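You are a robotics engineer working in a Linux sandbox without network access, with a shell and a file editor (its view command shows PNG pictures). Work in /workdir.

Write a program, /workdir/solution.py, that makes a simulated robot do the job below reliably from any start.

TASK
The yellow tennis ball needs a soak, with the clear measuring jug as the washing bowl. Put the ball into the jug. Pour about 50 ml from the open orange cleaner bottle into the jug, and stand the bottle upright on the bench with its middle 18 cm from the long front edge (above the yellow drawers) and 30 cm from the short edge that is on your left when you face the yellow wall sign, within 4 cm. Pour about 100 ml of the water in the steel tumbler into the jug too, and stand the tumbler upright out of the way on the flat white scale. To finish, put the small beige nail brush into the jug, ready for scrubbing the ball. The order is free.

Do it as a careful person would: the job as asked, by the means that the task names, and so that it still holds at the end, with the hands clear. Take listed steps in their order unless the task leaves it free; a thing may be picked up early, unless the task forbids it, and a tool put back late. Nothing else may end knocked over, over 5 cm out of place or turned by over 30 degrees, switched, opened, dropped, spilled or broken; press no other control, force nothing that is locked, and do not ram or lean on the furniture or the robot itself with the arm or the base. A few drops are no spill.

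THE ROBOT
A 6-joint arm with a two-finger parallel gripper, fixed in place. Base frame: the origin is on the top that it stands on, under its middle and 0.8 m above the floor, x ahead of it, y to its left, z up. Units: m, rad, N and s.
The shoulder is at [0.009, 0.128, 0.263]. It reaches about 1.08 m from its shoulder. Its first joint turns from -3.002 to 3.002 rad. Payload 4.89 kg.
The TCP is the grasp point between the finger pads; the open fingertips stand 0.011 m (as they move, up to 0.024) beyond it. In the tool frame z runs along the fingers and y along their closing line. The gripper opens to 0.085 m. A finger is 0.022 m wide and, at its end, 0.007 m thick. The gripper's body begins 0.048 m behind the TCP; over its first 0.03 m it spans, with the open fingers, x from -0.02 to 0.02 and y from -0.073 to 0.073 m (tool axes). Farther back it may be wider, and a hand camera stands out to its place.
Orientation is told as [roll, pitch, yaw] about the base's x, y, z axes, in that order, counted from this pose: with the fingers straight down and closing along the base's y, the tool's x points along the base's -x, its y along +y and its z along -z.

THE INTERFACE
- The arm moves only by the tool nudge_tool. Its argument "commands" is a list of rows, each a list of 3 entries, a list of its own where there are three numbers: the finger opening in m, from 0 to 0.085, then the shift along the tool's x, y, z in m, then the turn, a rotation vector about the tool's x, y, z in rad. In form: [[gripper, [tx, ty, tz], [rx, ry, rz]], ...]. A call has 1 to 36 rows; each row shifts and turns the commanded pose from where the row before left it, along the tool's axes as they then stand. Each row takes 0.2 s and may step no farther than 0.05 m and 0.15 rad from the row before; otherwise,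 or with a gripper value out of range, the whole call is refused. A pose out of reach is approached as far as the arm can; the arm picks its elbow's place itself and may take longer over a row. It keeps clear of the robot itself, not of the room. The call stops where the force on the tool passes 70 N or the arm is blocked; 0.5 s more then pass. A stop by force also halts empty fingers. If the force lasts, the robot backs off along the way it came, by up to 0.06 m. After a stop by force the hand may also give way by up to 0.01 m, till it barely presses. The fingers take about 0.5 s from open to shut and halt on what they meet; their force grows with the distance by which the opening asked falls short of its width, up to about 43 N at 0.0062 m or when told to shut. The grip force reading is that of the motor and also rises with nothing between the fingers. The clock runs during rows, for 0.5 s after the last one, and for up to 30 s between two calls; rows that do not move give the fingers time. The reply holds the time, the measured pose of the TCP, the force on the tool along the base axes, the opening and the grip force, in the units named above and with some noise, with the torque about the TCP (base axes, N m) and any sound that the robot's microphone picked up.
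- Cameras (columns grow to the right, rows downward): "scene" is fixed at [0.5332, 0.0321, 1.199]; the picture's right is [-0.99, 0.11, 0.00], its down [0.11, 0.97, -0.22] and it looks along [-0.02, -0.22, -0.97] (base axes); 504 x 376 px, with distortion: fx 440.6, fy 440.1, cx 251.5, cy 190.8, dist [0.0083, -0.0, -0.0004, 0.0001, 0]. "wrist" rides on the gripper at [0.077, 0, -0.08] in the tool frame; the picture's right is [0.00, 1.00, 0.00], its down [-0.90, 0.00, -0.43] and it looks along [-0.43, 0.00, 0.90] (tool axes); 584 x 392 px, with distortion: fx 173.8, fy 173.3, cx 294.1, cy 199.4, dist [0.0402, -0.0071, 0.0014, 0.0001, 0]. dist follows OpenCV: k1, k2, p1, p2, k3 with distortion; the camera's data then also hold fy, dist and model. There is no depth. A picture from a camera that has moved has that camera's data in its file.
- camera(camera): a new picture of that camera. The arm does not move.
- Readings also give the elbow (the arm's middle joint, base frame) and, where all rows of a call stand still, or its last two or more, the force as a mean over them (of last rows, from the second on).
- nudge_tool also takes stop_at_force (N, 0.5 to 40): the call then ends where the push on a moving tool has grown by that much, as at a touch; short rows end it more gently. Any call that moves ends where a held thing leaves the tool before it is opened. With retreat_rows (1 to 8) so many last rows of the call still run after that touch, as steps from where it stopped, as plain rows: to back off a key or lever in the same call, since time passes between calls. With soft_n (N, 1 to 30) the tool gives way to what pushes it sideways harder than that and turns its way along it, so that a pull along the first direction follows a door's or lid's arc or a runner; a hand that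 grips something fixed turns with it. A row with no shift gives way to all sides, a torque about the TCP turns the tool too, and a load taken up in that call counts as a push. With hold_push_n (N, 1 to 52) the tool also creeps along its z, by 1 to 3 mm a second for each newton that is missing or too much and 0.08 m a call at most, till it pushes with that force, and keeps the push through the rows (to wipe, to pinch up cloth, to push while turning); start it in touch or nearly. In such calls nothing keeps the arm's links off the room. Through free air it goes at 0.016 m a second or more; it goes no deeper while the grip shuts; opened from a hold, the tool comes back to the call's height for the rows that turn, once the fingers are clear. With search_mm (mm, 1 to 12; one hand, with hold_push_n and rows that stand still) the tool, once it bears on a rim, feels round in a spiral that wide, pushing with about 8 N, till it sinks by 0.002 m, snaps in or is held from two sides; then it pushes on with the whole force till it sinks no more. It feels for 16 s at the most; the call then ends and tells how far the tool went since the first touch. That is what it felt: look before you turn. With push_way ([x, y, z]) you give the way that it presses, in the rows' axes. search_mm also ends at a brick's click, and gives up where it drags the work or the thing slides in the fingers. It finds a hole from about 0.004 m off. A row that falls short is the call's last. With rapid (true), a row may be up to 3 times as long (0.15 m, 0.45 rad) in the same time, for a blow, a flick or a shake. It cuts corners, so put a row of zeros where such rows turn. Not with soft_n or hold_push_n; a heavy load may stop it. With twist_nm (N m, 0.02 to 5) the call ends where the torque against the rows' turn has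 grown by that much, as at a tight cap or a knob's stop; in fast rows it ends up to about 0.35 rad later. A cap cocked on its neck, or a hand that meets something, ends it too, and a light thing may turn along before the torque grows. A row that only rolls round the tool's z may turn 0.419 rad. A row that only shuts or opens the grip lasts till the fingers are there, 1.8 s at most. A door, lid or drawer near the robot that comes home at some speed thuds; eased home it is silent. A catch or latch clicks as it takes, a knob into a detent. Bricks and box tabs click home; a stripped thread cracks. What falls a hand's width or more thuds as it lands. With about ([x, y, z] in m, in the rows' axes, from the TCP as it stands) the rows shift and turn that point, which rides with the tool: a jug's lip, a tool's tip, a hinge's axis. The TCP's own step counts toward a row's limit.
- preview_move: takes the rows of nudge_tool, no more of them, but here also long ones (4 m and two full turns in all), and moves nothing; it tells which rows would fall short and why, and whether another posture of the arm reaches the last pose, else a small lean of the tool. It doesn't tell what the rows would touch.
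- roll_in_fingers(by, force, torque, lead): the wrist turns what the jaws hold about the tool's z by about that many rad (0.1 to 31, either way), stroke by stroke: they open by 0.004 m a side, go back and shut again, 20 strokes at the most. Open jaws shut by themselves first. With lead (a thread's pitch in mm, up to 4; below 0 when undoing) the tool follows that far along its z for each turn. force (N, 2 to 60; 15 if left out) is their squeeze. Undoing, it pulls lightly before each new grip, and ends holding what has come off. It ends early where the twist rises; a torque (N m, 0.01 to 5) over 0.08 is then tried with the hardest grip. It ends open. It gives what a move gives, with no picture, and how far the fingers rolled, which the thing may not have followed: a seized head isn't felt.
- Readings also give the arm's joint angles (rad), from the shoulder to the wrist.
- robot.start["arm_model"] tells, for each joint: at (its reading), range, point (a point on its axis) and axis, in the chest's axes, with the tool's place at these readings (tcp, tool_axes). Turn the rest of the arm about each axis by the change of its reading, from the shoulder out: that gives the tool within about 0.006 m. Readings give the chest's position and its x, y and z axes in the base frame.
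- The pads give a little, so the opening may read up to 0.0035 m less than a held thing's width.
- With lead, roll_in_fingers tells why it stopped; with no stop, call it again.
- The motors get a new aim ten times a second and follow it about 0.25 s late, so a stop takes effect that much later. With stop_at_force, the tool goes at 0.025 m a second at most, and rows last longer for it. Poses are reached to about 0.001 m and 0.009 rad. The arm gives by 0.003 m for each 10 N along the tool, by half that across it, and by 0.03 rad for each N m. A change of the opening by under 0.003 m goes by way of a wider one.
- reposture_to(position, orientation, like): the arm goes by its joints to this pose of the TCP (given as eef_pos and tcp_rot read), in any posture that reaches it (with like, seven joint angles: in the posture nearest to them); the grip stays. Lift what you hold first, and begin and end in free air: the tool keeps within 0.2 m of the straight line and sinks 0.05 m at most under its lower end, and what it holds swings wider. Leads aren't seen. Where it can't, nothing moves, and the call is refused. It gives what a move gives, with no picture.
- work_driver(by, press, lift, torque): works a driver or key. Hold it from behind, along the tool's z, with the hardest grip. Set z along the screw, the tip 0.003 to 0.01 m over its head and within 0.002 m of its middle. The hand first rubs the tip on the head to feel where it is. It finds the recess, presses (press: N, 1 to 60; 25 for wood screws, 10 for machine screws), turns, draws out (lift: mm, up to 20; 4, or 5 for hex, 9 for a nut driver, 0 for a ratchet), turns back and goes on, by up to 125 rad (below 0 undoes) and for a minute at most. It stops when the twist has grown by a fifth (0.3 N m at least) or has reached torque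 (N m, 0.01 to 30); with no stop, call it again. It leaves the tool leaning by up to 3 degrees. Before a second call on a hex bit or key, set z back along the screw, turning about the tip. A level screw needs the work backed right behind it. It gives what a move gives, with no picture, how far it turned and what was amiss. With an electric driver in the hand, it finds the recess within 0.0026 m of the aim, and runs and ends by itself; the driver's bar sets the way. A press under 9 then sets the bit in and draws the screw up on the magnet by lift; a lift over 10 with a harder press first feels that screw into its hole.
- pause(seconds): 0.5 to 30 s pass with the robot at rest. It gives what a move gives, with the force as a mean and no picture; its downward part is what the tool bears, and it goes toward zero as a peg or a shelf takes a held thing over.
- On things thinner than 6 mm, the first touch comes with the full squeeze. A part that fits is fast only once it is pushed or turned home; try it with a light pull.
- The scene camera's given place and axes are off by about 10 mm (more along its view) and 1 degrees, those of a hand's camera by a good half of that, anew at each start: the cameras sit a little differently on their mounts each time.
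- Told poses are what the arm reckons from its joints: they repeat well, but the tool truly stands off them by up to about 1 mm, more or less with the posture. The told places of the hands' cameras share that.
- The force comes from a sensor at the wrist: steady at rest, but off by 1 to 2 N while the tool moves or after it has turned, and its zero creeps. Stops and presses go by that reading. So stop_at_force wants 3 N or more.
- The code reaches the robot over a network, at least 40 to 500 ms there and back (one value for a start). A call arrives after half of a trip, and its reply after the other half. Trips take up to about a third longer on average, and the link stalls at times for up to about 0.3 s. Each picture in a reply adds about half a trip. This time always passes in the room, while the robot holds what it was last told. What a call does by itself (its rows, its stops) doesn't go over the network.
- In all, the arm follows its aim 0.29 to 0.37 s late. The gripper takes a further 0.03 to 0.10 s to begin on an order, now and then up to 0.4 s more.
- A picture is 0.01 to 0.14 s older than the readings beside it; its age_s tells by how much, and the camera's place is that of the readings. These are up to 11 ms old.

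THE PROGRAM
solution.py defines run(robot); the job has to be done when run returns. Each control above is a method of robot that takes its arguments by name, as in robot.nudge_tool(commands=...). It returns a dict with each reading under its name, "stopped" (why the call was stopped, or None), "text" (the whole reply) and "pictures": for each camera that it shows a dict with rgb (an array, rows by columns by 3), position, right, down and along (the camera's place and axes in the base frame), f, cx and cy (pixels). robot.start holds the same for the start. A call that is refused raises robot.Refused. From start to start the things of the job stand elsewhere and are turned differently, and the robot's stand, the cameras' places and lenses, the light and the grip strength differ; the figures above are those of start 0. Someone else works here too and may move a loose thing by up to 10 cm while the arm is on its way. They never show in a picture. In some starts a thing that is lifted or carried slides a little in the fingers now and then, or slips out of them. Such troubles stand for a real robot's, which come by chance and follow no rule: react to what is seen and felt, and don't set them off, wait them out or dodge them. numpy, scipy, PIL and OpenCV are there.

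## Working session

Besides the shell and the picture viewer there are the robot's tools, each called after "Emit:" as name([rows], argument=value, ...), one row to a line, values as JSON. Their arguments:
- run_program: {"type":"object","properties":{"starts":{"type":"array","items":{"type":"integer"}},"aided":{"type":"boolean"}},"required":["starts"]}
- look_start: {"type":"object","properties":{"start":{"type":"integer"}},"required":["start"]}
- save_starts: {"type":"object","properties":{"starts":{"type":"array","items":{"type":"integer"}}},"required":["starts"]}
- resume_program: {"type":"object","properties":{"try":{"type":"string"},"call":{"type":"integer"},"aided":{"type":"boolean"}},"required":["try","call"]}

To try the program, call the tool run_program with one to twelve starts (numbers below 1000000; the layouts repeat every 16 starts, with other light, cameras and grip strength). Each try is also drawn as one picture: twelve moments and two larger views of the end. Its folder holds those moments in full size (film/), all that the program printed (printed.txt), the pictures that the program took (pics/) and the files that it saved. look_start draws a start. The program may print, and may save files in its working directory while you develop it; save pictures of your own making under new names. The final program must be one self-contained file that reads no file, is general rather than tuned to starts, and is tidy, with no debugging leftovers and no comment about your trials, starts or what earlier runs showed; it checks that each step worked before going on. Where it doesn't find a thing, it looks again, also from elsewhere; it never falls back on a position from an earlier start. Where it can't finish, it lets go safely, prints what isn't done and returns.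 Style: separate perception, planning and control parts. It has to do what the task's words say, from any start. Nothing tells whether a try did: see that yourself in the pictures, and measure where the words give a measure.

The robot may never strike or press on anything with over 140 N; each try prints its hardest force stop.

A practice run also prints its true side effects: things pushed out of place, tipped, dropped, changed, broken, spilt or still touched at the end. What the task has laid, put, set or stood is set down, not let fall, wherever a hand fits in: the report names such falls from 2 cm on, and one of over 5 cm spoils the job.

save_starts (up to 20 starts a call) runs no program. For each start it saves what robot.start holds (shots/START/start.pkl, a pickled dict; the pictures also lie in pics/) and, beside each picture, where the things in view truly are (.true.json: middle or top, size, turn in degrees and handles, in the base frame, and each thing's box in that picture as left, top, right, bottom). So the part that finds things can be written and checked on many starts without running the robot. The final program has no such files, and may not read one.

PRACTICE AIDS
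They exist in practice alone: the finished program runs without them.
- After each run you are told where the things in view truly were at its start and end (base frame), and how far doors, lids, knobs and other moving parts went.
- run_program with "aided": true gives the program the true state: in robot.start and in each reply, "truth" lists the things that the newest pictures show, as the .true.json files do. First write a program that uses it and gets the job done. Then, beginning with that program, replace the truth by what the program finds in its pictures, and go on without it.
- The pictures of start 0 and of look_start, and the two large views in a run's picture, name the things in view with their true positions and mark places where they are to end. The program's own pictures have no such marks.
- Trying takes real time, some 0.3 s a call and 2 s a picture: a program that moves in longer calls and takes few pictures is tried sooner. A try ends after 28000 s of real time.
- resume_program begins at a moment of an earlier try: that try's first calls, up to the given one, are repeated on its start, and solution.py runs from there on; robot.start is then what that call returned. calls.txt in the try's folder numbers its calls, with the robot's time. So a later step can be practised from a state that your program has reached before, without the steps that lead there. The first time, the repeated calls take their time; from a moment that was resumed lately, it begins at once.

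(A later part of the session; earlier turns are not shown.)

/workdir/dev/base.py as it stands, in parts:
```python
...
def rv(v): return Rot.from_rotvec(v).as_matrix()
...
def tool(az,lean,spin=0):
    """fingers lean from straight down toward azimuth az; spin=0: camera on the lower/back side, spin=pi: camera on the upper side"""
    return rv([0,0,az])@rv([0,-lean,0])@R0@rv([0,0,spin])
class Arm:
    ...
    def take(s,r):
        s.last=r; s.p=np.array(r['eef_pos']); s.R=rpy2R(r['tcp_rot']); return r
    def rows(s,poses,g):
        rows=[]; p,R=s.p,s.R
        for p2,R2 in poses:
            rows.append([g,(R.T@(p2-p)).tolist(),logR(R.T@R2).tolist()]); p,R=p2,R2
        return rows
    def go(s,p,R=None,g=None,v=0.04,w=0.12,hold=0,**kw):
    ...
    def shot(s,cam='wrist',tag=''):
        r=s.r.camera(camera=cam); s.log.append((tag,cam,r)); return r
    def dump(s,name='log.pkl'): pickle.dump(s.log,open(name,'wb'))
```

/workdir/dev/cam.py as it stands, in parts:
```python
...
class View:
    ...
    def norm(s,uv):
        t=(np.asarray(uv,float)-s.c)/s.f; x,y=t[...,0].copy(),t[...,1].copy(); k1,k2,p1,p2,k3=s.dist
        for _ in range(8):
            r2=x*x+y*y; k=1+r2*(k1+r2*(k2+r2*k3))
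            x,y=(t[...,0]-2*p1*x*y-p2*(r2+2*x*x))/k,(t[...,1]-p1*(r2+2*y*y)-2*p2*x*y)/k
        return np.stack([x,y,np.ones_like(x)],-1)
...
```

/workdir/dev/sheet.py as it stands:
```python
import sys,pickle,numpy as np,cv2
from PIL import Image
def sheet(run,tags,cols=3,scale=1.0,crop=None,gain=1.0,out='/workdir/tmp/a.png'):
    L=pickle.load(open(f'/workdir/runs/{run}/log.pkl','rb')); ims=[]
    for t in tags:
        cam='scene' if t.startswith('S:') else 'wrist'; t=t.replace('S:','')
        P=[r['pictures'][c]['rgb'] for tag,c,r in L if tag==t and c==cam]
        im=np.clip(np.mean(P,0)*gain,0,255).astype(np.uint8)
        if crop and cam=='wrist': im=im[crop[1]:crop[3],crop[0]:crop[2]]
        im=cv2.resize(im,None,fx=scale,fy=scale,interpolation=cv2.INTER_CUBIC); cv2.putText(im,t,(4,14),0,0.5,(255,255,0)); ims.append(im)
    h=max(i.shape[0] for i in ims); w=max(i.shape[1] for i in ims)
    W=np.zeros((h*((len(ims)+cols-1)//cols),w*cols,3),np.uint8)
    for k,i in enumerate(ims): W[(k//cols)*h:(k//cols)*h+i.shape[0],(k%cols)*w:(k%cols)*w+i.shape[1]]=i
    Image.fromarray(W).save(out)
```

View /workdir/tmp/a.png

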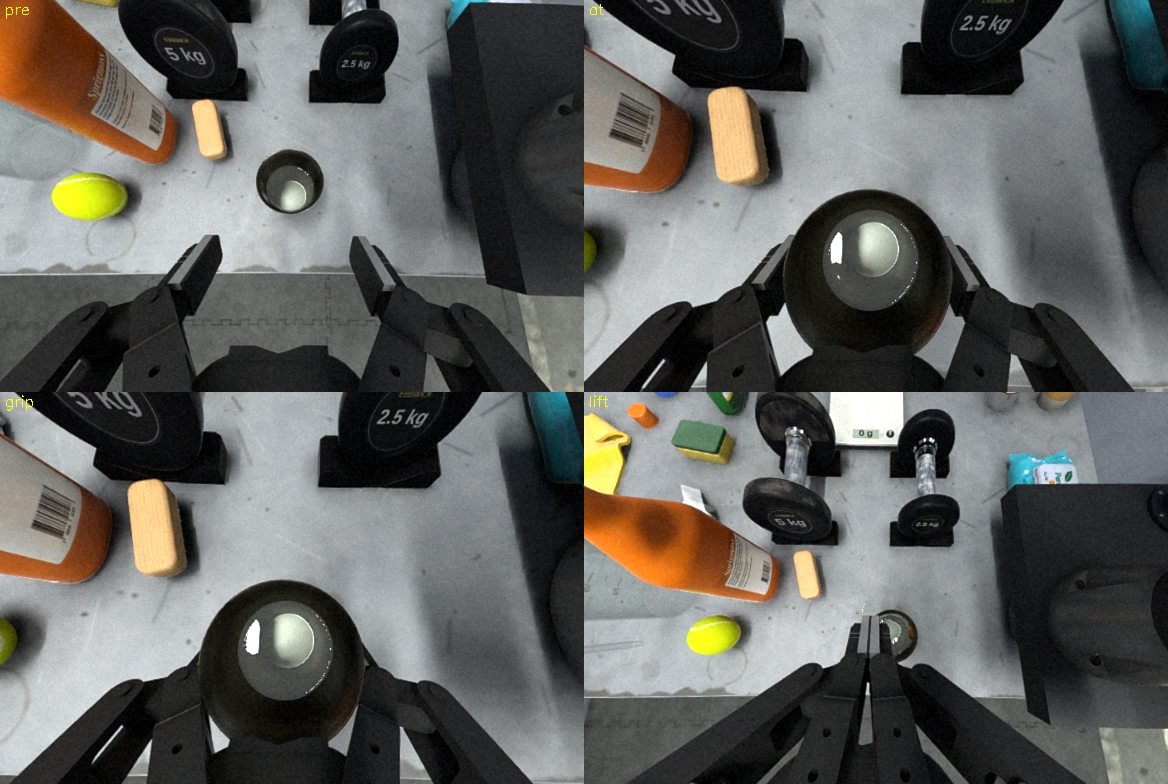

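```bash
cd /workdir; cat >> dev/base.py <<'E'
    def show(s,tag):
        r=s.last; print(tag,'t',r['time'],'p',r['eef_pos'],'F',r.get('mean force',r['wrist_force']),'M',r['moment'],'w',r['gripper_width'],r['grip_force'],'q5-7',r['joint angles'][4:],[l for l in r['text'].split('\n') if l.split(':')[0] not in r or 'sound' in l or 'hear' in l])
    def true(s,name,cam='wrist',tag='true'):
        t=[t for t in s.shot(cam,tag=tag)['truth'] if name in t['name']]
        return t[0] if t else None
E
cat > dev/e4.py <<'E'
def run(robot):
    a=Arm(robot); d=math.radians
    T=np.array([0.375,0.022,0.075]); R=tool(d(-90),d(35),d(180))
    a.go([0.42,0.1,0.35],tool(d(-90),d(20),d(180)))
    for k in range(3):
        a.go(T-R[:,2]*0.12,R,g=0.085); T[:2]=a.true('tumbler',tag='pre')['centre'][:2]; a.go(T-R[:,2]*0.12,R)
        a.go(T,R,v=0.02); a.shot(tag='at')
        a.go(T,R,g=0.0,hold=4); a.shot(tag='grip'); a.show('grip')
        for h in (0.005,0.01,0.02,0.03,0.04,0.06,0.08,0.12,0.17):
            a.go(T+[0,0,h],R,v=0.01); a.show(h); t=a.true('tumbler',tag='lift%d_%g'%(k,h)); print('   ',t and (t['centre'],t['tilt']))
            if a.last['gripper_width']<0.05: break
        else: break
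        a.go(T+[0,0,0.15],R)
    def weigh(tag):
        S=np.array([0.4,-0.518,0.018+0.075]); Rs=tool(d(-100),d(35),d(180))
        a.go([0.40,-0.05,0.27],R,v=0.025,w=0.05)
        a.go(S+[0,0,0.17],Rs,v=0.025,w=0.05)
        a.go(S+[0,0,0.01],Rs,v=0.02)
        a.go(S-[0,0,0.01],Rs,v=0.002,stop_at_force=3); a.show('down')
        a.go(a.p,Rs,g=0.085,hold=4); p=a.p.copy()
        a.shot(tag=tag+'_open')
        a.go(p-Rs[:,2]*0.07,Rs,v=0.02)
        a.go(p+[0,0.14,0.13],tool(d(-100),d(15),d(180)),v=0.02,hold=4); a.shot(tag=tag); a.shot('scene',tag=tag)
        a.go(p-Rs[:,2]*0.07,Rs,v=0.02); a.go(S,Rs,v=0.02); a.go(S,Rs,g=0,hold=4)
        a.go(S+[0,0,0.17],Rs,v=0.02); a.go([0.40,-0.05,0.27],R,v=0.025,w=0.05)
    weigh('w0')
    a.go([0.5,0.12,0.27],R,v=0.025); a.go([0.77,0.12,0.27],R,v=0.025)
    lip=R.T@np.array([0,-0.036,0.031])
    def pose(th,z):
        Rp=rv([d(th),0,0])@R; return np.array([0.77,-0.035,z])-Rp@lip,Rp
    a.go(*pose(0,0.27),v=0.02); a.go(*pose(25,0.25),v=0.02,w=0.04)
    for th,z in [(35,0.23),(40,0.22),(45,0.21),(50,0.2),(55,0.19),(60,0.18),(64,0.18),(68,0.18),(72,0.18)]:
        a.go(*pose(th,z),v=0.01,w=0.02); a.show(th); a.shot(tag='p%d'%th); a.take(robot.pause(seconds=2)); a.show(th); t=a.true('tumbler',tag='q%d'%th); print('   ',t)
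    a.shot('scene',tag='pour')
    a.go(*pose(45,0.21),v=0.02,w=0.05);a.go(*pose(0,0.27),v=0.02,w=0.05); a.shot(tag='after')
    a.go([0.77,0.12,0.27],R,v=0.025);a.go([0.5,0.12,0.27],R,v=0.025)
    weigh('w1')
    a.dump()
E
cat dev/base.py dev/e4.py > solution.py
```

```text
(no output)
```

Emit:
run_program(starts=[0], aided=true)

```text
start 0: the program ran to its end; ended at 172 s after 102 calls; force stops 0; side effects: steel tumbler is still touched; picture: runs/007_start0/film.png
truly, at the start (base frame, m): tennis ball middle [0.648, 0.029, 0.033], turned 97.0 degrees; measuring jug middle [0.77, -0.035, 0.073], turned 90.0 degrees; cleaner bottle middle [0.6, -0.08, 0.124], turned 90.0 degrees; cleaning bench top top [0.58, -0.24, 0.0], turned 90.0 degrees; steel tumbler middle [0.375, 0.022, 0.053], turned -170.0 degrees; kitchen scale pan top [0.4, -0.518, 0.018], turned -180.0 degrees; nail brush middle [0.505, -0.083, 0.017], turned 105.0 degrees
truly, at the end (base frame, m): tennis ball middle [0.648, 0.029, 0.033], turned 97.0 degrees; measuring jug middle [0.77, -0.035, 0.073], turned 90.0 degrees; cleaner bottle middle [0.6, -0.08, 0.124], turned 90.0 degrees; cleaning bench top top [0.58, -0.24, 0.0], turned 90.0 degrees; steel tumbler middle [0.402, -0.053, 0.248], turned -170.0 degrees; kitchen scale pan top [0.4, -0.518, 0.018], turned -180.0 degrees; nail brush middle [0.505, -0.083, 0.017], turned 105.0 degrees; short five kilo dumbbell middle [0.52, -0.26, 0.073], turned -180.0 degrees; short two and a half kilo dumbbell middle [0.28, -0.26, 0.059], turned -180.0 degrees; kitchen scale tare button middle [0.345, -0.414, 0.019], slid to -0.0 (shut 0.0, open 0.002)
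truly, parts that move: right bench drawer slides from 0 (shut) to 360 (open) mm: 0 at the start, 0 to 0 on the way, 0 at the end; middle bench drawer slides from 0 (shut) to 360 (open) mm: 0 at the start, 0 to 0 on the way, 0 at the end; bench wipes pack lid turns from 0 (shut) to 150 (open) degrees: -0 at the start, -0 to -0 on the way, -0 at the end; kitchen scale tare button slides from 0 (shut) to 2 (open) mm: -0 at the start, -0 to -0 on the way, -0 at the end; spray bottle trigger turns from 0 (shut) to 20 (open) degrees: -0 at the start, -0 to -0 on the way, -0 at the end; dial turns from 0 (shut) to 355 (open) degrees: 0 at the start, 0 to 0 on the way, 0 at the end; left bench drawer slides from 0 (shut) to 360 (open) mm: 0 at the start, 0 to 0 on the way, 0 at the end
1.46, -0.52, -1.29] M [-0.01, 0.11, 0.09] w 0.0676 37.4 q5-7 [1.93, 1.316, -1.838] []
    {'name': 'steel tumbler', 'centre': [0.771, 0.028, 0.192], 'size': [0.072, 0.07, 0.106], 'yaw': -173.0, 'tilt': 50, 'foot_top_z': [0.126, 0.257]}
55 t 98.9 p [0.7699, 0.0104, 0.2016] F [1.2, -1.0, -1.1] M [0.03, 0.07, 0.1] w 0.0676 37.5 q5-7 [1.913, 1.241, -1.876] []
55 t 102.1 p [0.77, 0.0105, 0.2018] F [1.13, -0.78, -1.33] M [-0.03, 0.03, 0.08] w 0.0676 37.2 q5-7 [1.915, 1.241, -1.876] []
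    {'name': 'steel tumbler', 'centre': [0.77, 0.028, 0.187], 'size': [0.072, 0.07, 0.106], 'yaw': -174.0, 'tilt': 55, 'foot_top_z': [0.123, 0.251]}
60 t 104.5 p [0.7694, 0.0101, 0.1953] F [2.1, -0.9, -1.0] M [0.01, 0.15, 0.18] w 0.0676 37.1 q5-7 [1.878, 1.154, -1.927] []
60 t 107.7 p [0.7694, 0.0102, 0.1955] F [2.0, -0.47, -1.05] M [-0.02, 0.14, 0.16] w 0.0676 37.8 q5-7 [1.88, 1.155, -1.925] []
    {'name': 'steel tumbler', 'centre': [0.77, 0.029, 0.182], 'size': [0.072, 0.07, 0.106], 'yaw': -174.0, 'tilt': 60, 'foot_top_z': [0.12, 0.244]}
64 t 110.0 p [0.7697, 0.0084, 0.1987] F [1.6, -0.5, -1.9] M [0.03, 0.08, 0.16] w 0.0676 36.9 q5-7 [1.859, 1.098, -1.95] []
64 t 113.1 p [0.7697, 0.0082, 0.1986] F [1.73, -0.77, -1.53] M [0.03, 0.13, 0.18] w 0.0672 36.6 q5-7 [1.861, 1.098, -1.95] []
    {'name': 'steel tumbler', 'centre': [0.77, 0.027, 0.186], 'size': [0.072, 0.07, 0.106], 'yaw': -176.0, 'tilt': 64, 'foot_top_z': [0.126, 0.246]}
68 t 115.3 p [0.7706, 0.0073, 0.2017] F [2.2, -1.0, -0.6] M [0.0, 0.14, 0.22] w 0.0672 36.4 q5-7 [1.794, 1.037, -2.0] []
68 t 118.5 p [0.7706, 0.0073, 0.2019] F [2.04, -0.82, -0.68] M [0.03, 0.11, 0.2] w 0.0672 36.4 q5-7 [1.794, 1.037, -1.998] []
    {'name': 'steel tumbler', 'centre': [0.771, 0.028, 0.191], 'size': [0.072, 0.07, 0.106], 'yaw': -176.0, 'tilt': 68, 'foot_top_z': [0.133, 0.248]}
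72 t 120.6 p [0.7697, 0.0057, 0.2047] F [1.9, -1.0, -0.8] M [0.04, 0.09, 0.21] w 0.0672 35.9 q5-7 [1.756, 0.979, -2.035] []
72 t 124.0 p [0.7697, 0.0058, 0.2047] F [2.15, -0.91, -0.51] M [0.04, 0.11, 0.23] w 0.0672 36.1 q5-7 [1.756, 0.979, -2.035] []
    {'name': 'steel tumbler', 'centre': [0.77, 0.027, 0.195], 'size': [0.072, 0.07, 0.106], 'yaw': -177.0, 'tilt': 72, 'foot_top_z': [0.14, 0.25]}
STOP stopped in row 8: the force on the tool changed by as much as was asked; the commanded pose now lies on the row's line, as far along as the tool got
down t 149.8 p [0.4, -0.5179, 0.0944] F [0.1, -0.3, 1.0] M [0.05, 0.0, -0.03] w 0.0668 34.4 q5-7 [3.21, 1.948, -2.552] []
```

```bash
cd /workdir; head -24 runs/007_start0/printed.txt | cut -c1-200; cd dev; python3 -c "
from sheet import *
sheet('007_start0',['w0','w1','q40','q50','p55','q55','p60','p64','p68','q72','after','S:pour'],3,1.1,crop=(60,0,524,392),gain=1.3)"
```

```text
grip t 11.9 p [0.3752, 0.0224, 0.0757] F [-0.36, 0.69, 2.57] M [-0.29, 0.09, 0.09] w 0.068 39.7 q5-7 [2.864, 2.178, -1.47] []
0.005 t 13.4 p [0.3746, 0.0214, 0.0782] F [-0.2, -0.7, -3.4] M [-0.16, 0.09, 0.03] w 0.068 39.9 q5-7 [2.861, 2.176, -1.475] []
    ([0.375, 0.02, 0.055], 0)
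0.01 t 15.0 p [0.3749, 0.0223, 0.0855] F [-0.3, 0.1, -4.7] M [-0.35, 0.07, 0.04] w 0.068 39.7 q5-7 [2.833, 2.185, -1.463] []
    ([0.375, 0.021, 0.063], 1)
0.02 t 16.6 p [0.3749, 0.0222, 0.095] F [0.0, -0.5, -4.2] M [-0.24, 0.12, 0.01] w 0.068 39.9 q5-7 [2.78, 2.175, -1.471] []
    ([0.375, 0.021, 0.072], 0)
0.03 t 18.4 p [0.3744, 0.0219, 0.1044] F [-0.2, -0.3, -4.0] M [-0.26, 0.09, 0.03] w 0.068 39.4 q5-7 [2.737, 2.175, -1.473] []
    ([0.375, 0.021, 0.082], 0)
0.04 t 20.1 p [0.3756, 0.0223, 0.1157] F [-0.8, -0.3, -3.9] M [-0.26, 0.02, 0.09] w 0.068 39.8 q5-7 [2.679, 2.183, -1.464] []
    ([0.376, 0.021, 0.093], 0)
0.06 t 21.9 p [0.3747, 0.0221, 0.135] F [-0.2, 0.2, -4.4] M [-0.34, 0.08, 0.04] w 0.068 39.6 q5-7 [2.594, 2.183, -1.466] []
    ([0.375, 0.021, 0.112], 0)
0.08 t 23.8 p [0.375, 0.0211, 0.1541] F [-0.9, -0.6, -4.3] M [-0.23, 0.01, 0.09] w 0.068 39.3 q5-7 [2.517, 2.18, -1.471] []
    ([0.376, 0.02, 0.132], 0)
0.12 t 26.2 p [0.3751, 0.022, 0.1955] F [-0.2, -0.5, -4.1] M [-0.25, 0.08, 0.03] w 0.068 38.8 q5-7 [2.337, 2.18, -1.47] []
    ([0.375, 0.021, 0.173], 0)
0.17 t 28.5 p [0.3745, 0.0221, 0.2448] F [0.0, -0.2, -3.7] M [-0.24, 0.11, 0.01] w 0.068 38.7 q5-7 [2.14, 2.18, -1.468] []
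    ([0.375, 0.021, 0.222], 0)
STOP stopped in row 7: the force on the tool changed by as much as was asked; the commanded pose now lies on the row's line, as far along as the tool got
down t 40.4 p [0.4001, -0.5182, 0.0942] F [0.0, 1.0, -1.9] M [-0.08, 0.0, 0.02] w 0.068 38.1 q5-7 [3.211, 1.936, -2.56] []
35 t 76.2 p [0.7706, 0.0122, 0.2249] F [1.0, -0.2, -1.6] M [-0.02, 0.07, 0.03] w 0.068 38.7 q5-7 [1.96, 1.567, -1.745] []
35 t 79.4 p [0.7706, 0.012, 0.2249] F [0.91, -0.38, -1.98] M [0.03, 0.05, 0.04] w 0.0676 38.6 q5-7 [1.96, 1.567, -1.747] []
    {'name': 'steel tumbler', 'centre': [0.771, 0.023, 0.205], 'size': [0.072, 0.07, 0.106], 'yaw': -171.0, 'tilt': 35, 'foot_top_z': [0.138, 0.272]}
```

View /workdir/tmp/a.png

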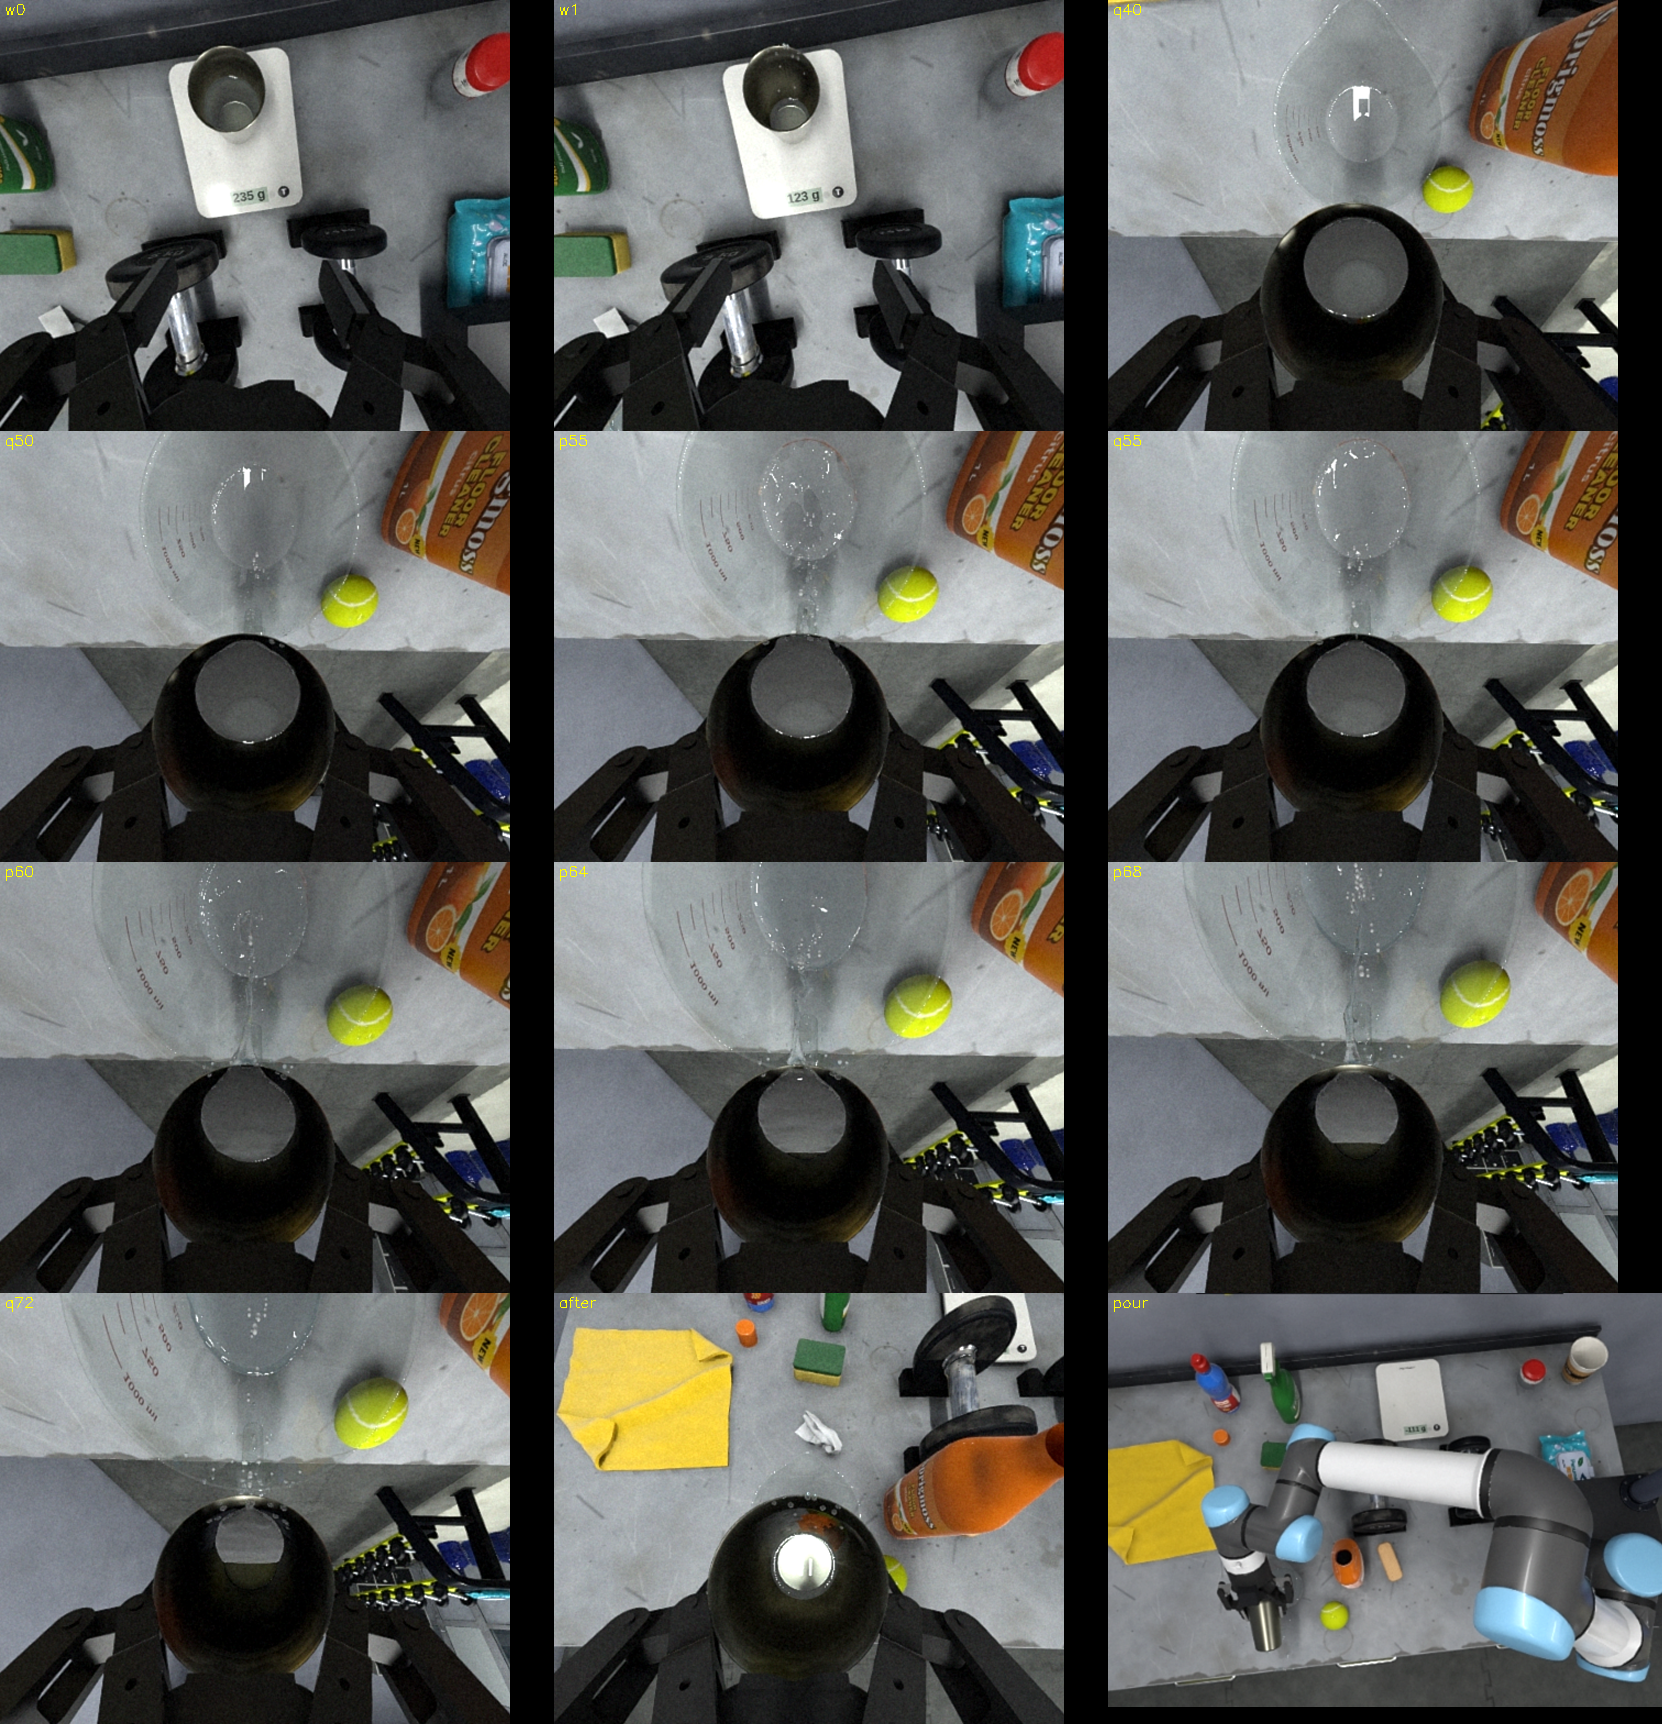

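```bash
cd /workdir; python3 -c "
import pickle,cv2,numpy as np
L=pickle.load(open('runs/007_start0/log.pkl','rb'))
ims=[cv2.resize(r['pictures'][c]['rgb'][100:140,250:310],None,fx=6,fy=6,interpolation=cv2.INTER_CUBIC) for t,c,r in L if c=='scene']
cv2.imwrite('tmp/b.png',np.hstack(ims)[...,::-1])"
cat > dev/e5.py <<'E'
def run(robot):
    a=Arm(robot); d=math.radians; H=0.145
    T=np.array([0.6,-0.08,H]); R=tool(d(-90),d(60),d(180)); back=np.array([0,0.006,0])
    a.go([0.6,0.2,0.35],tool(d(-90),d(20),d(180)))
    for k in range(3):
        a.go(T-R[:,2]*0.15,R,g=0.085); T[:2]=a.true('cleaner',tag='pre')['centre'][:2]; a.go(T-R[:,2]*0.15,R)
        a.go(T+back,R,v=0.01,stop_at_force=6); a.shot(tag='at'); a.show('at')
        a.go(a.p,R,g=0.0,hold=4); a.shot(tag='grip'); a.show('grip'); G=a.p.copy()
        for h in (0.01,0.03,0.08,0.17):
            a.go(G+[0,0,h],R,v=0.01); a.show(h); t=a.true('cleaner',tag='lift%d_%g'%(k,h)); print('   ',t and (t['centre'],t['tilt']))
            if a.last['gripper_width']<0.05: break
        else: break
        a.go(T-R[:,2]*0.15,R)
    off=G-[T[0],T[1],0]
    def weigh(tag):
        Rs=tool(d(-110),d(60),d(180)); S=np.array([0.4,-0.518,0.018])+Rs@R.T@off
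        a.go([0.55,-0.05,0.35],R,v=0.025,w=0.05)
        a.go(S+[0,0,0.17],Rs,v=0.025,w=0.05)
        a.go(S+[0,0,0.01],Rs,v=0.02)
        a.go(S-[0,0,0.01],Rs,v=0.002,stop_at_force=3); a.show('down')
        a.go(a.p,Rs,g=0.085,hold=4); p=a.p.copy()
        a.shot(tag=tag+'_open')
        a.go(p-Rs[:,2]*0.1,Rs,v=0.02)
        a.go(p-Rs[:,2]*0.15,Rs,v=0.02,hold=4); a.shot(tag=tag); a.shot('scene',tag=tag)
        a.go(S,Rs,v=0.01); a.go(S,Rs,g=0,hold=4)
        a.go(S+[0,0,0.17],Rs,v=0.02); a.go([0.55,-0.05,0.35],R,v=0.025,w=0.05)
    weigh('w0')
    R2=tool(d(-60),d(60),d(180)); fw=np.array([math.cos(d(-60)),math.sin(d(-60)),0]); ax=np.cross([0,0,1],fw)
    lip=R.T@(np.array([0,-0.016,0.233])-off)
    def pose(th,z):
        Rp=rv(ax*d(th))@R2; return np.array([0.77,-0.05,z])-0.015*fw-Rp@lip,Rp
    a.go(*pose(0,0.41),v=0.02,w=0.05); a.go(*pose(15,0.39),v=0.02,w=0.04)
    for th,z in [(25,0.37),(35,0.33),(45,0.29),(50,0.27),(55,0.25),(58,0.24),(61,0.23),(64,0.22),(67,0.21),(70,0.20),(73,0.2),(76,0.2)]:
        a.go(*pose(th,z),v=0.01,w=0.02); a.shot(tag='p%d'%th); a.take(robot.pause(seconds=2)); a.show(th); t=a.true('cleaner',tag='q%d'%th); print('   ',t and (t['centre'],t['tilt']))
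    a.shot('scene',tag='pour')
    a.go(*pose(45,0.29),v=0.02,w=0.05);a.go(*pose(0,0.41),v=0.02,w=0.05); a.shot(tag='after')
    weigh('w1')
    a.dump()
E
cat dev/base.py dev/e5.py > solution.py
```

```text
(no output)
```

View /workdir/tmp/b.png

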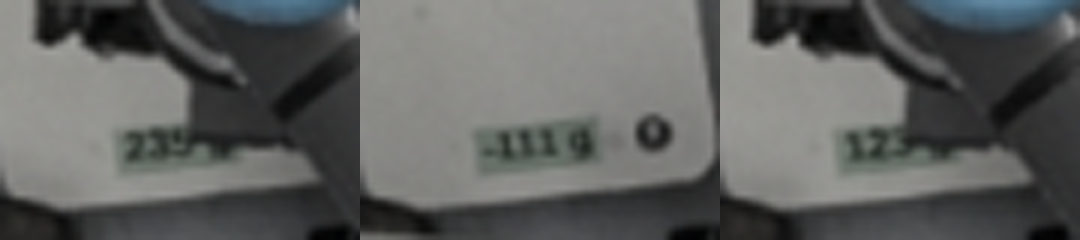

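Emit:
run_program(starts=[0], aided=true)

```text
start 0: the program ran to its end; ended at 174 s after 98 calls; force stops 0; side effects: floor cleaner is still touched; picture: runs/008_start0/film.png
truly, at the start (base frame, m): tennis ball middle [0.648, 0.029, 0.033], turned 97.0 degrees; measuring jug middle [0.77, -0.035, 0.073], turned 90.0 degrees; cleaner bottle middle [0.6, -0.08, 0.124], turned 90.0 degrees; cleaning bench top top [0.58, -0.24, 0.0], turned 90.0 degrees; steel tumbler middle [0.375, 0.022, 0.053], turned -170.0 degrees; kitchen scale pan top [0.4, -0.518, 0.018], turned -180.0 degrees; nail brush middle [0.505, -0.083, 0.017], turned 105.0 degrees
truly, at the end (base frame, m): tennis ball middle [0.648, 0.029, 0.033], turned 97.0 degrees; measuring jug middle [0.779, -0.051, 0.073], turned 92.0 degrees; cleaner bottle middle [0.55, -0.056, 0.329], turned 88.0 degrees; cleaning bench top top [0.58, -0.24, 0.0], turned 90.0 degrees; steel tumbler middle [0.375, 0.022, 0.053], turned -170.0 degrees; kitchen scale pan top [0.4, -0.518, 0.018], turned -180.0 degrees; nail brush middle [0.505, -0.083, 0.017], turned 105.0 degrees; short five kilo dumbbell middle [0.52, -0.26, 0.073], turned -180.0 degrees; drawn wet wipe middle [0.743, -0.226, 0.013], its own corners [[0.76, -0.233, 0.0], [0.733, -0.197, 0.001], [0.758, -0.276, 0.002], [0.797, -0.239, 0.0]], 19% lying open
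truly, parts that move: middle bench drawer slides from 0 (shut) to 360 (open) mm: 0 at the start, 0 to 0 on the way, 0 at the end; spray bottle trigger turns from 0 (shut) to 20 (open) degrees: -0 at the start, -0 to -0 on the way, -0 at the end; kitchen scale tare button slides from 0 (shut) to 2 (open) mm: -0 at the start, -0 to -0 on the way, -0 at the end; dial turns from 0 (shut) to 355 (open) degrees: 0 at the start, 0 to 0 on the way, 0 at the end; left bench drawer slides from 0 (shut) to 360 (open) mm: 0 at the start, 0 to 0 on the way, 0 at the end
 2.616, -1.576] []
    ([0.6, -0.081, 0.294], 0)
STOP stopped in row 7: the force on the tool changed by as much as was asked; the commanded pose now lies on the row's line, as far along as the tool got
down t 37.7 p [0.4016, -0.5131, 0.166] F [-0.2, -0.3, -2.9] M [-0.03, -0.03, 0.03] w 0.0611 43.0 q5-7 [3.501, 2.395, -2.475] []
25 t 70.8 p [0.7348, 0.0123, 0.2995] F [1.44, -0.47, -3.78] M [-0.13, 0.09, -0.08] w 0.0611 42.7 q5-7 [2.412, 2.086, -2.185] []
    ([0.732, 0.018, 0.277], 25)
35 t 77.2 p [0.7281, 0.0216, 0.2715] F [1.24, -1.13, -3.99] M [-0.05, -0.02, 0.04] w 0.0611 42.2 q5-7 [2.302, 1.937, -2.178] []
    ([0.723, 0.03, 0.25], 35)
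45 t 83.5 p [0.7247, 0.0304, 0.2433] F [1.42, -1.36, -3.9] M [-0.1, 0.02, 0.03] w 0.0611 42.8 q5-7 [2.22, 1.791, -2.187] []
    ([0.718, 0.042, 0.224], 45)
50 t 89.0 p [0.7218, 0.0327, 0.2308] F [2.05, -0.97, -3.14] M [-0.14, 0.14, 0.02] w 0.0611 42.4 q5-7 [2.171, 1.705, -2.21] []
    ([0.714, 0.046, 0.213], 50)
55 t 94.6 p [0.721, 0.0357, 0.2179] F [1.69, -1.32, -3.17] M [-0.11, 0.03, 0.06] w 0.0611 42.3 q5-7 [2.126, 1.639, -2.224] []
    ([0.713, 0.05, 0.201], 55)
58 t 99.8 p [0.7195, 0.0372, 0.2121] F [1.82, -1.13, -4.26] M [-0.04, 0.03, 0.06] w 0.0611 42.8 q5-7 [2.084, 1.6, -2.229] []
    ([0.711, 0.053, 0.196], 58)
61 t 105.0 p [0.7191, 0.0379, 0.2065] F [1.99, -1.35, -3.82] M [-0.09, 0.06, 0.07] w 0.0611 42.3 q5-7 [2.054, 1.557, -2.244] []
    ([0.71, 0.054, 0.192], 61)
64 t 110.1 p [0.7182, 0.0395, 0.2014] F [2.46, -1.36, -3.85] M [-0.01, 0.11, 0.08] w 0.0611 42.7 q5-7 [2.025, 1.518, -2.265] []
    ([0.709, 0.056, 0.188], 64)
67 t 115.2 p [0.7177, 0.0402, 0.196] F [2.24, -1.99, -3.88] M [0.01, 0.11, 0.09] w 0.0611 42.8 q5-7 [1.988, 1.475, -2.276] []
    ([0.708, 0.057, 0.183], 67)
70 t 120.5 p [0.7178, 0.04, 0.1905] F [2.1, -1.43, -4.03] M [-0.06, 0.11, 0.12] w 0.0611 42.9 q5-7 [1.955, 1.44, -2.292] []
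    ([0.708, 0.058, 0.179], 70)
73 t 125.8 p [0.7181, 0.041, 0.1954] F [1.89, -1.72, -3.82] M [0.01, 0.04, 0.1] w 0.0611 42.9 q5-7 [1.885, 1.403, -2.311] []
    ([0.708, 0.059, 0.185], 73)
76 t 131.1 p [0.717, 0.0409, 0.2] F [2.47, -1.84, -4.61] M [0.04, 0.1, 0.11] w 0.0611 42.8 q5-7 [1.82, 1.363, -2.335] []
    ([0.707, 0.06, 0.191], 76)
STOP stopped in row 6: the force on the tool changed by as much as was asked; the commanded pose now lies on the row's line, as far along as the tool got
down t 152.4 p [0.4021, -0.5127, 0.1655] F [-0.1, 0.6, -3.0] M [0.02, -0.04, 0.05] w 0.0611 43.0 q5-7 [3.503, 2.393, -2.47] []
```

```bash
cd /workdir; cd dev; python3 -c "
from sheet import *
sheet('008_start0',['grip','w0','w1','q55','q64','q67','q70','p76','q76'],3,1.1,crop=(60,0,524,392),gain=1.3)"; head -4 ../runs/008_start0/printed.txt | cut -c1-200
```

```text
at t 14.1 p [0.6, -0.0741, 0.1452] F [-0.3, -0.4, -0.3] M [-0.01, -0.03, 0.04] w 0.0853 0.0 q5-7 [2.63, 2.62, -1.571] []
grip t 16.5 p [0.6, -0.0742, 0.1457] F [-0.69, 0.07, 2.27] M [-0.11, 0.05, -0.04] w 0.0611 42.6 q5-7 [2.627, 2.62, -1.569] []
0.01 t 18.3 p [0.5999, -0.0742, 0.1546] F [0.2, -0.5, -4.2] M [0.01, -0.01, -0.03] w 0.0611 42.2 q5-7 [2.587, 2.611, -1.557] []
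    ([0.6, -0.081, 0.133], 1)
```

View /workdir/tmp/a.png

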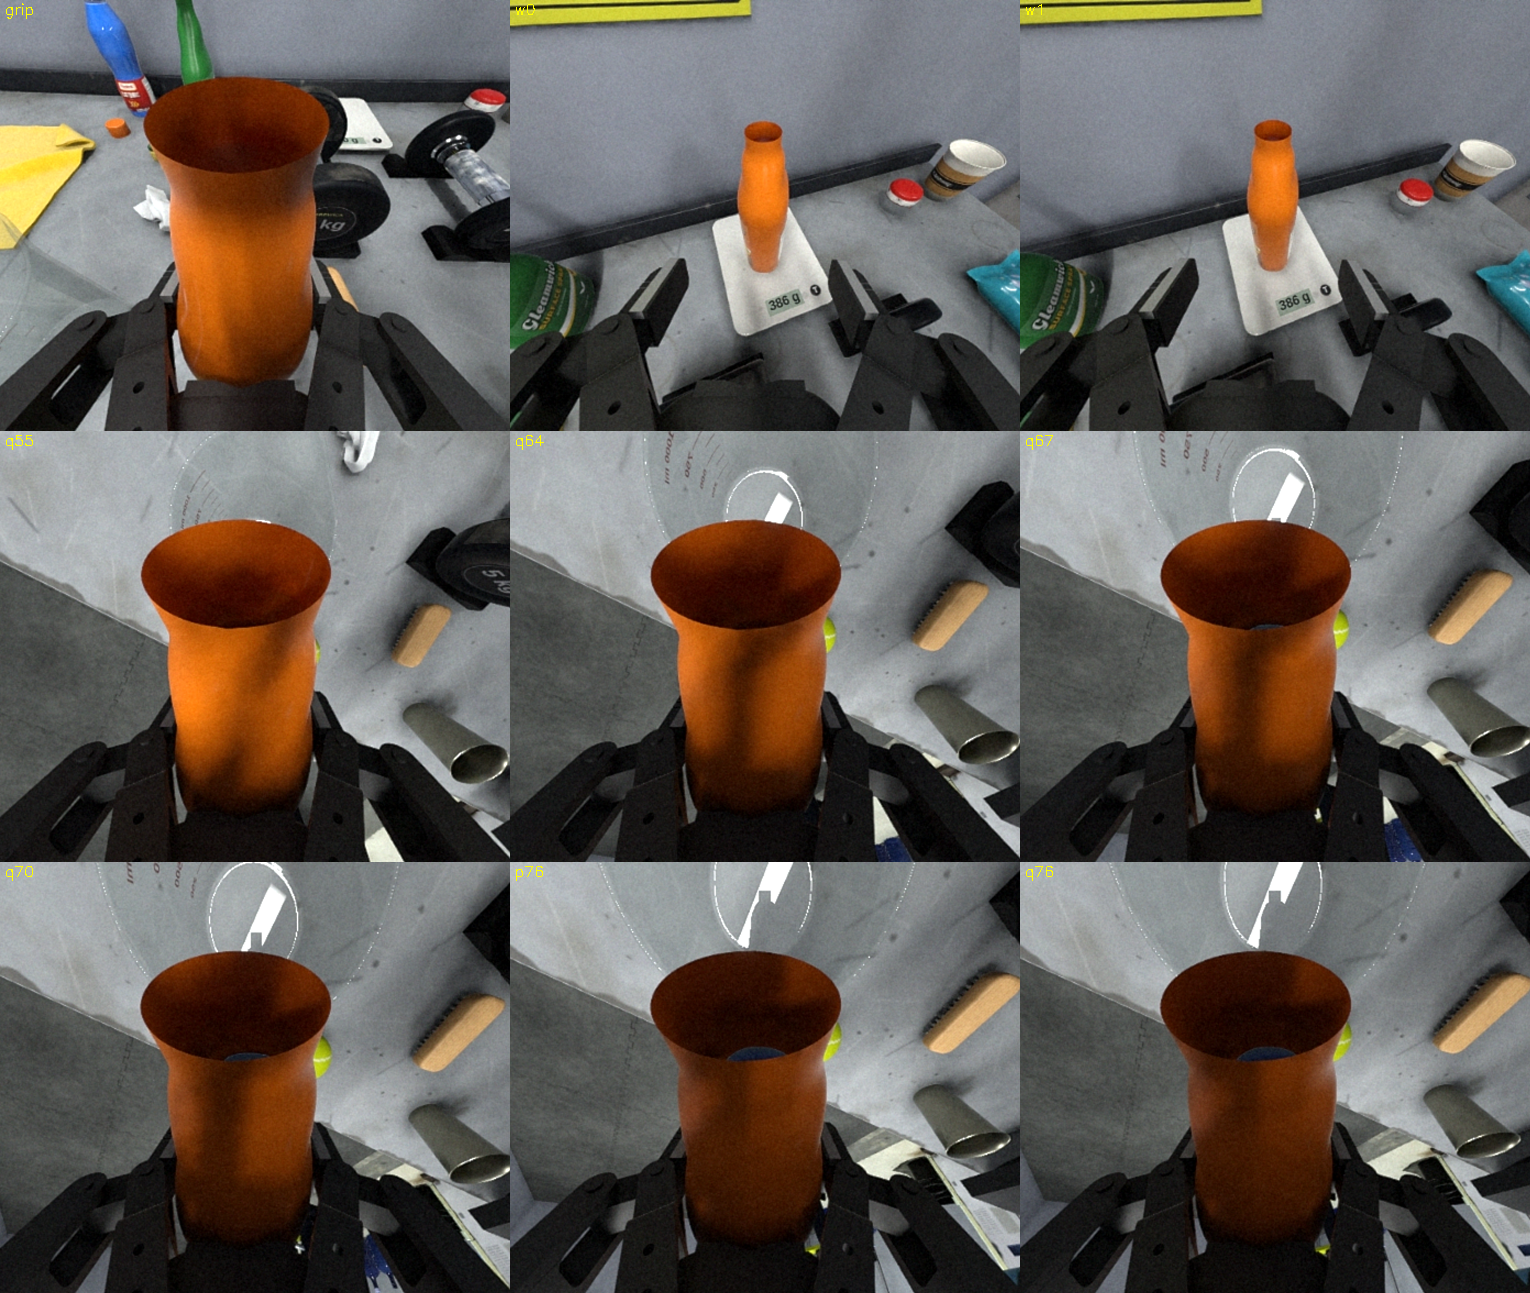

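```bash
cd /workdir; cat >> dev/base.py <<'E'
def ori(az,lean): return tool(math.radians(az),math.radians(lean),math.pi)
class Arm2(Arm):
    def __init__(s,robot): super().__init__(robot); s.az=180.; s.lean=0.
    def to(s,p,az=None,lean=None,g=None,v=0.04,w=6,hold=0,about=np.zeros(3),**kw):
        az=s.az if az is None else az; lean=s.lean if lean is None else lean; p=np.array(p,float)
        if g is not None: s.g=g
        p0=s.p+s.R@about
        n=max(1,math.ceil(max(np.linalg.norm(p-p0)/v,math.hypot(az-s.az,lean-s.lean)/w)))
        poses=[]
        for i in list(range(1,n+1))+[n]*hold:
            R=ori(s.az+(az-s.az)*i/n,s.lean+(lean-s.lean)*i/n); poses.append((p0+(p-p0)*i/n-R@about,R))
        s.az,s.lean=az,lean
        for i in range(0,len(poses),36):
            s.take(s.r.nudge_tool(commands=s.rows(poses[i:i+36],s.g),**kw))
            if s.last['stopped']: print('STOP',s.last['stopped'][:70]); break
        return s.last
E
cat > dev/e6.py <<'E'
def run(robot):
    a=Arm2(robot); d=math.radians; H=0.15; L=58
    T=np.array([0.6,-0.074,H]); R=ori(270,L)
    a.to([0.6,0.2,0.35],270,20)
    a.to(T-R[:,2]*0.15,270,L); a.to(T,v=0.01,stop_at_force=6); a.to(T,g=0,hold=4); a.shot(tag='grip'); a.show('grip')
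    a.to(T+[0,0,0.17],v=0.015); a.show('lift')
    lip=R.T@(np.array([0.6,-0.096,0.233])-T); AZ=290
    J=np.array([0.77,-0.05,0]); 
    def tilt(th,z,**k): return a.to(J+[0,0,z],AZ,L-th,about=lip,**k)
    tilt(0,0.41,v=0.02,w=3); tilt(40,0.33,v=0.02,w=2); tilt(60,0.26,v=0.02,w=2); tilt(70,0.225,v=0.01,w=1)
    for th in (74,76,78,80,81,82,83,84,85,86,87,88,89,90):
        tilt(th,0.205,v=0.01,w=0.5,hold=3); r=a.shot(tag='p%d'%th); a.take(robot.pause(seconds=1.5)); r=a.shot(tag='q%d'%th); a.show(th)
        im=r['pictures']['wrist']['rgb'].astype(int); print('  blue',((im[...,2]-im[...,0])>25)[:,200:380].sum(1).nonzero()[0][:1])
    a.shot('scene',tag='pour')
    tilt(70,0.225,v=0.02,w=3); tilt(40,0.33,v=0.02,w=3); tilt(0,0.41,v=0.02,w=3)
    off=R.T@(np.array([0.6,-0.08,0])-T)
    a.to([0.55,-0.05,0.2],250,about=off,v=0.025,w=3); S=np.array([0.4,-0.518,0.018]); a.to(S+[0,0,0.18],about=off,v=0.025); a.to(S+[0,0,0.01],about=off,v=0.02)
    a.to(S-[0,0,0.01],about=off,v=0.002,stop_at_force=3); p=a.p.copy(); a.to(p,g=0.085,hold=4); a.to(p-a.R[:,2]*0.14,v=0.02,hold=3); a.shot(tag='w1')
    a.to([0.55,0.0,0.4],250,20); a.to([0.77,0.2,0.2],270,45);a.to([0.77,0.12,0.05],270,60); a.shot(tag='jugside');a.shot(tag='jugside'); a.to([0.77,0.2,0.25],270,30)
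    # ball
    B=np.array([0.648,0.029,0.033+0.012]); a.to(B+[0,0,0.2],180,0); a.shot(tag='ballpre'); a.to(B,v=0.02); a.to(B,g=0.0,hold=4); a.show('ball'); a.shot(tag='ballgrip')
    a.to(B+[0,0,0.2],v=0.02); a.to(J+[0,0,0.24],v=0.025); a.shot(tag='ballover'); a.to(J+[0,0,0.17],v=0.02); a.to(J+[0,0,0.05],v=0.003,stop_at_force=3); a.show('ballin'); a.shot(tag='ballin'); a.shot('scene',tag='ballin')
    a.to(a.p+[0,0,0.012]); w=a.last['gripper_width']; a.to(a.p,g=w+0.007,hold=4); a.show('rel'); print(a.true('ball',tag='ballrel')); a.to(J+[0,0,0.25],v=0.02); print(a.true('ball',tag='ballup'),a.true('jug'))
    # brush
    B=np.array([0.505,-0.083,0.03]); a.to(B+[0,0,0.22],105,0,g=0.06); a.shot(tag='brpre'); a.to(B,v=0.02); a.to(B,g=0.0,hold=4); a.show('brush'); a.shot(tag='brgrip')
    a.to(B+[0,0,0.2],v=0.02); a.to(J+[0,0,0.23],180,v=0.025); a.shot(tag='brover'); a.to(J+[0,0,0.19],v=0.02); a.to(J+[0,0,0.05],v=0.003,stop_at_force=3); a.show('brin'); a.shot(tag='brin')
    w=a.last['gripper_width']; a.to(a.p+[0,0,0.002],g=w+0.008,hold=4); a.show('rel'); print(a.true('brush',tag='brrel')); a.to(J+[0,0,0.25],v=0.02); print(a.true('brush',tag='brup'))
    a.dump()
E
cat dev/base.py dev/e6.py > solution.py
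```

```text
(no output)
```

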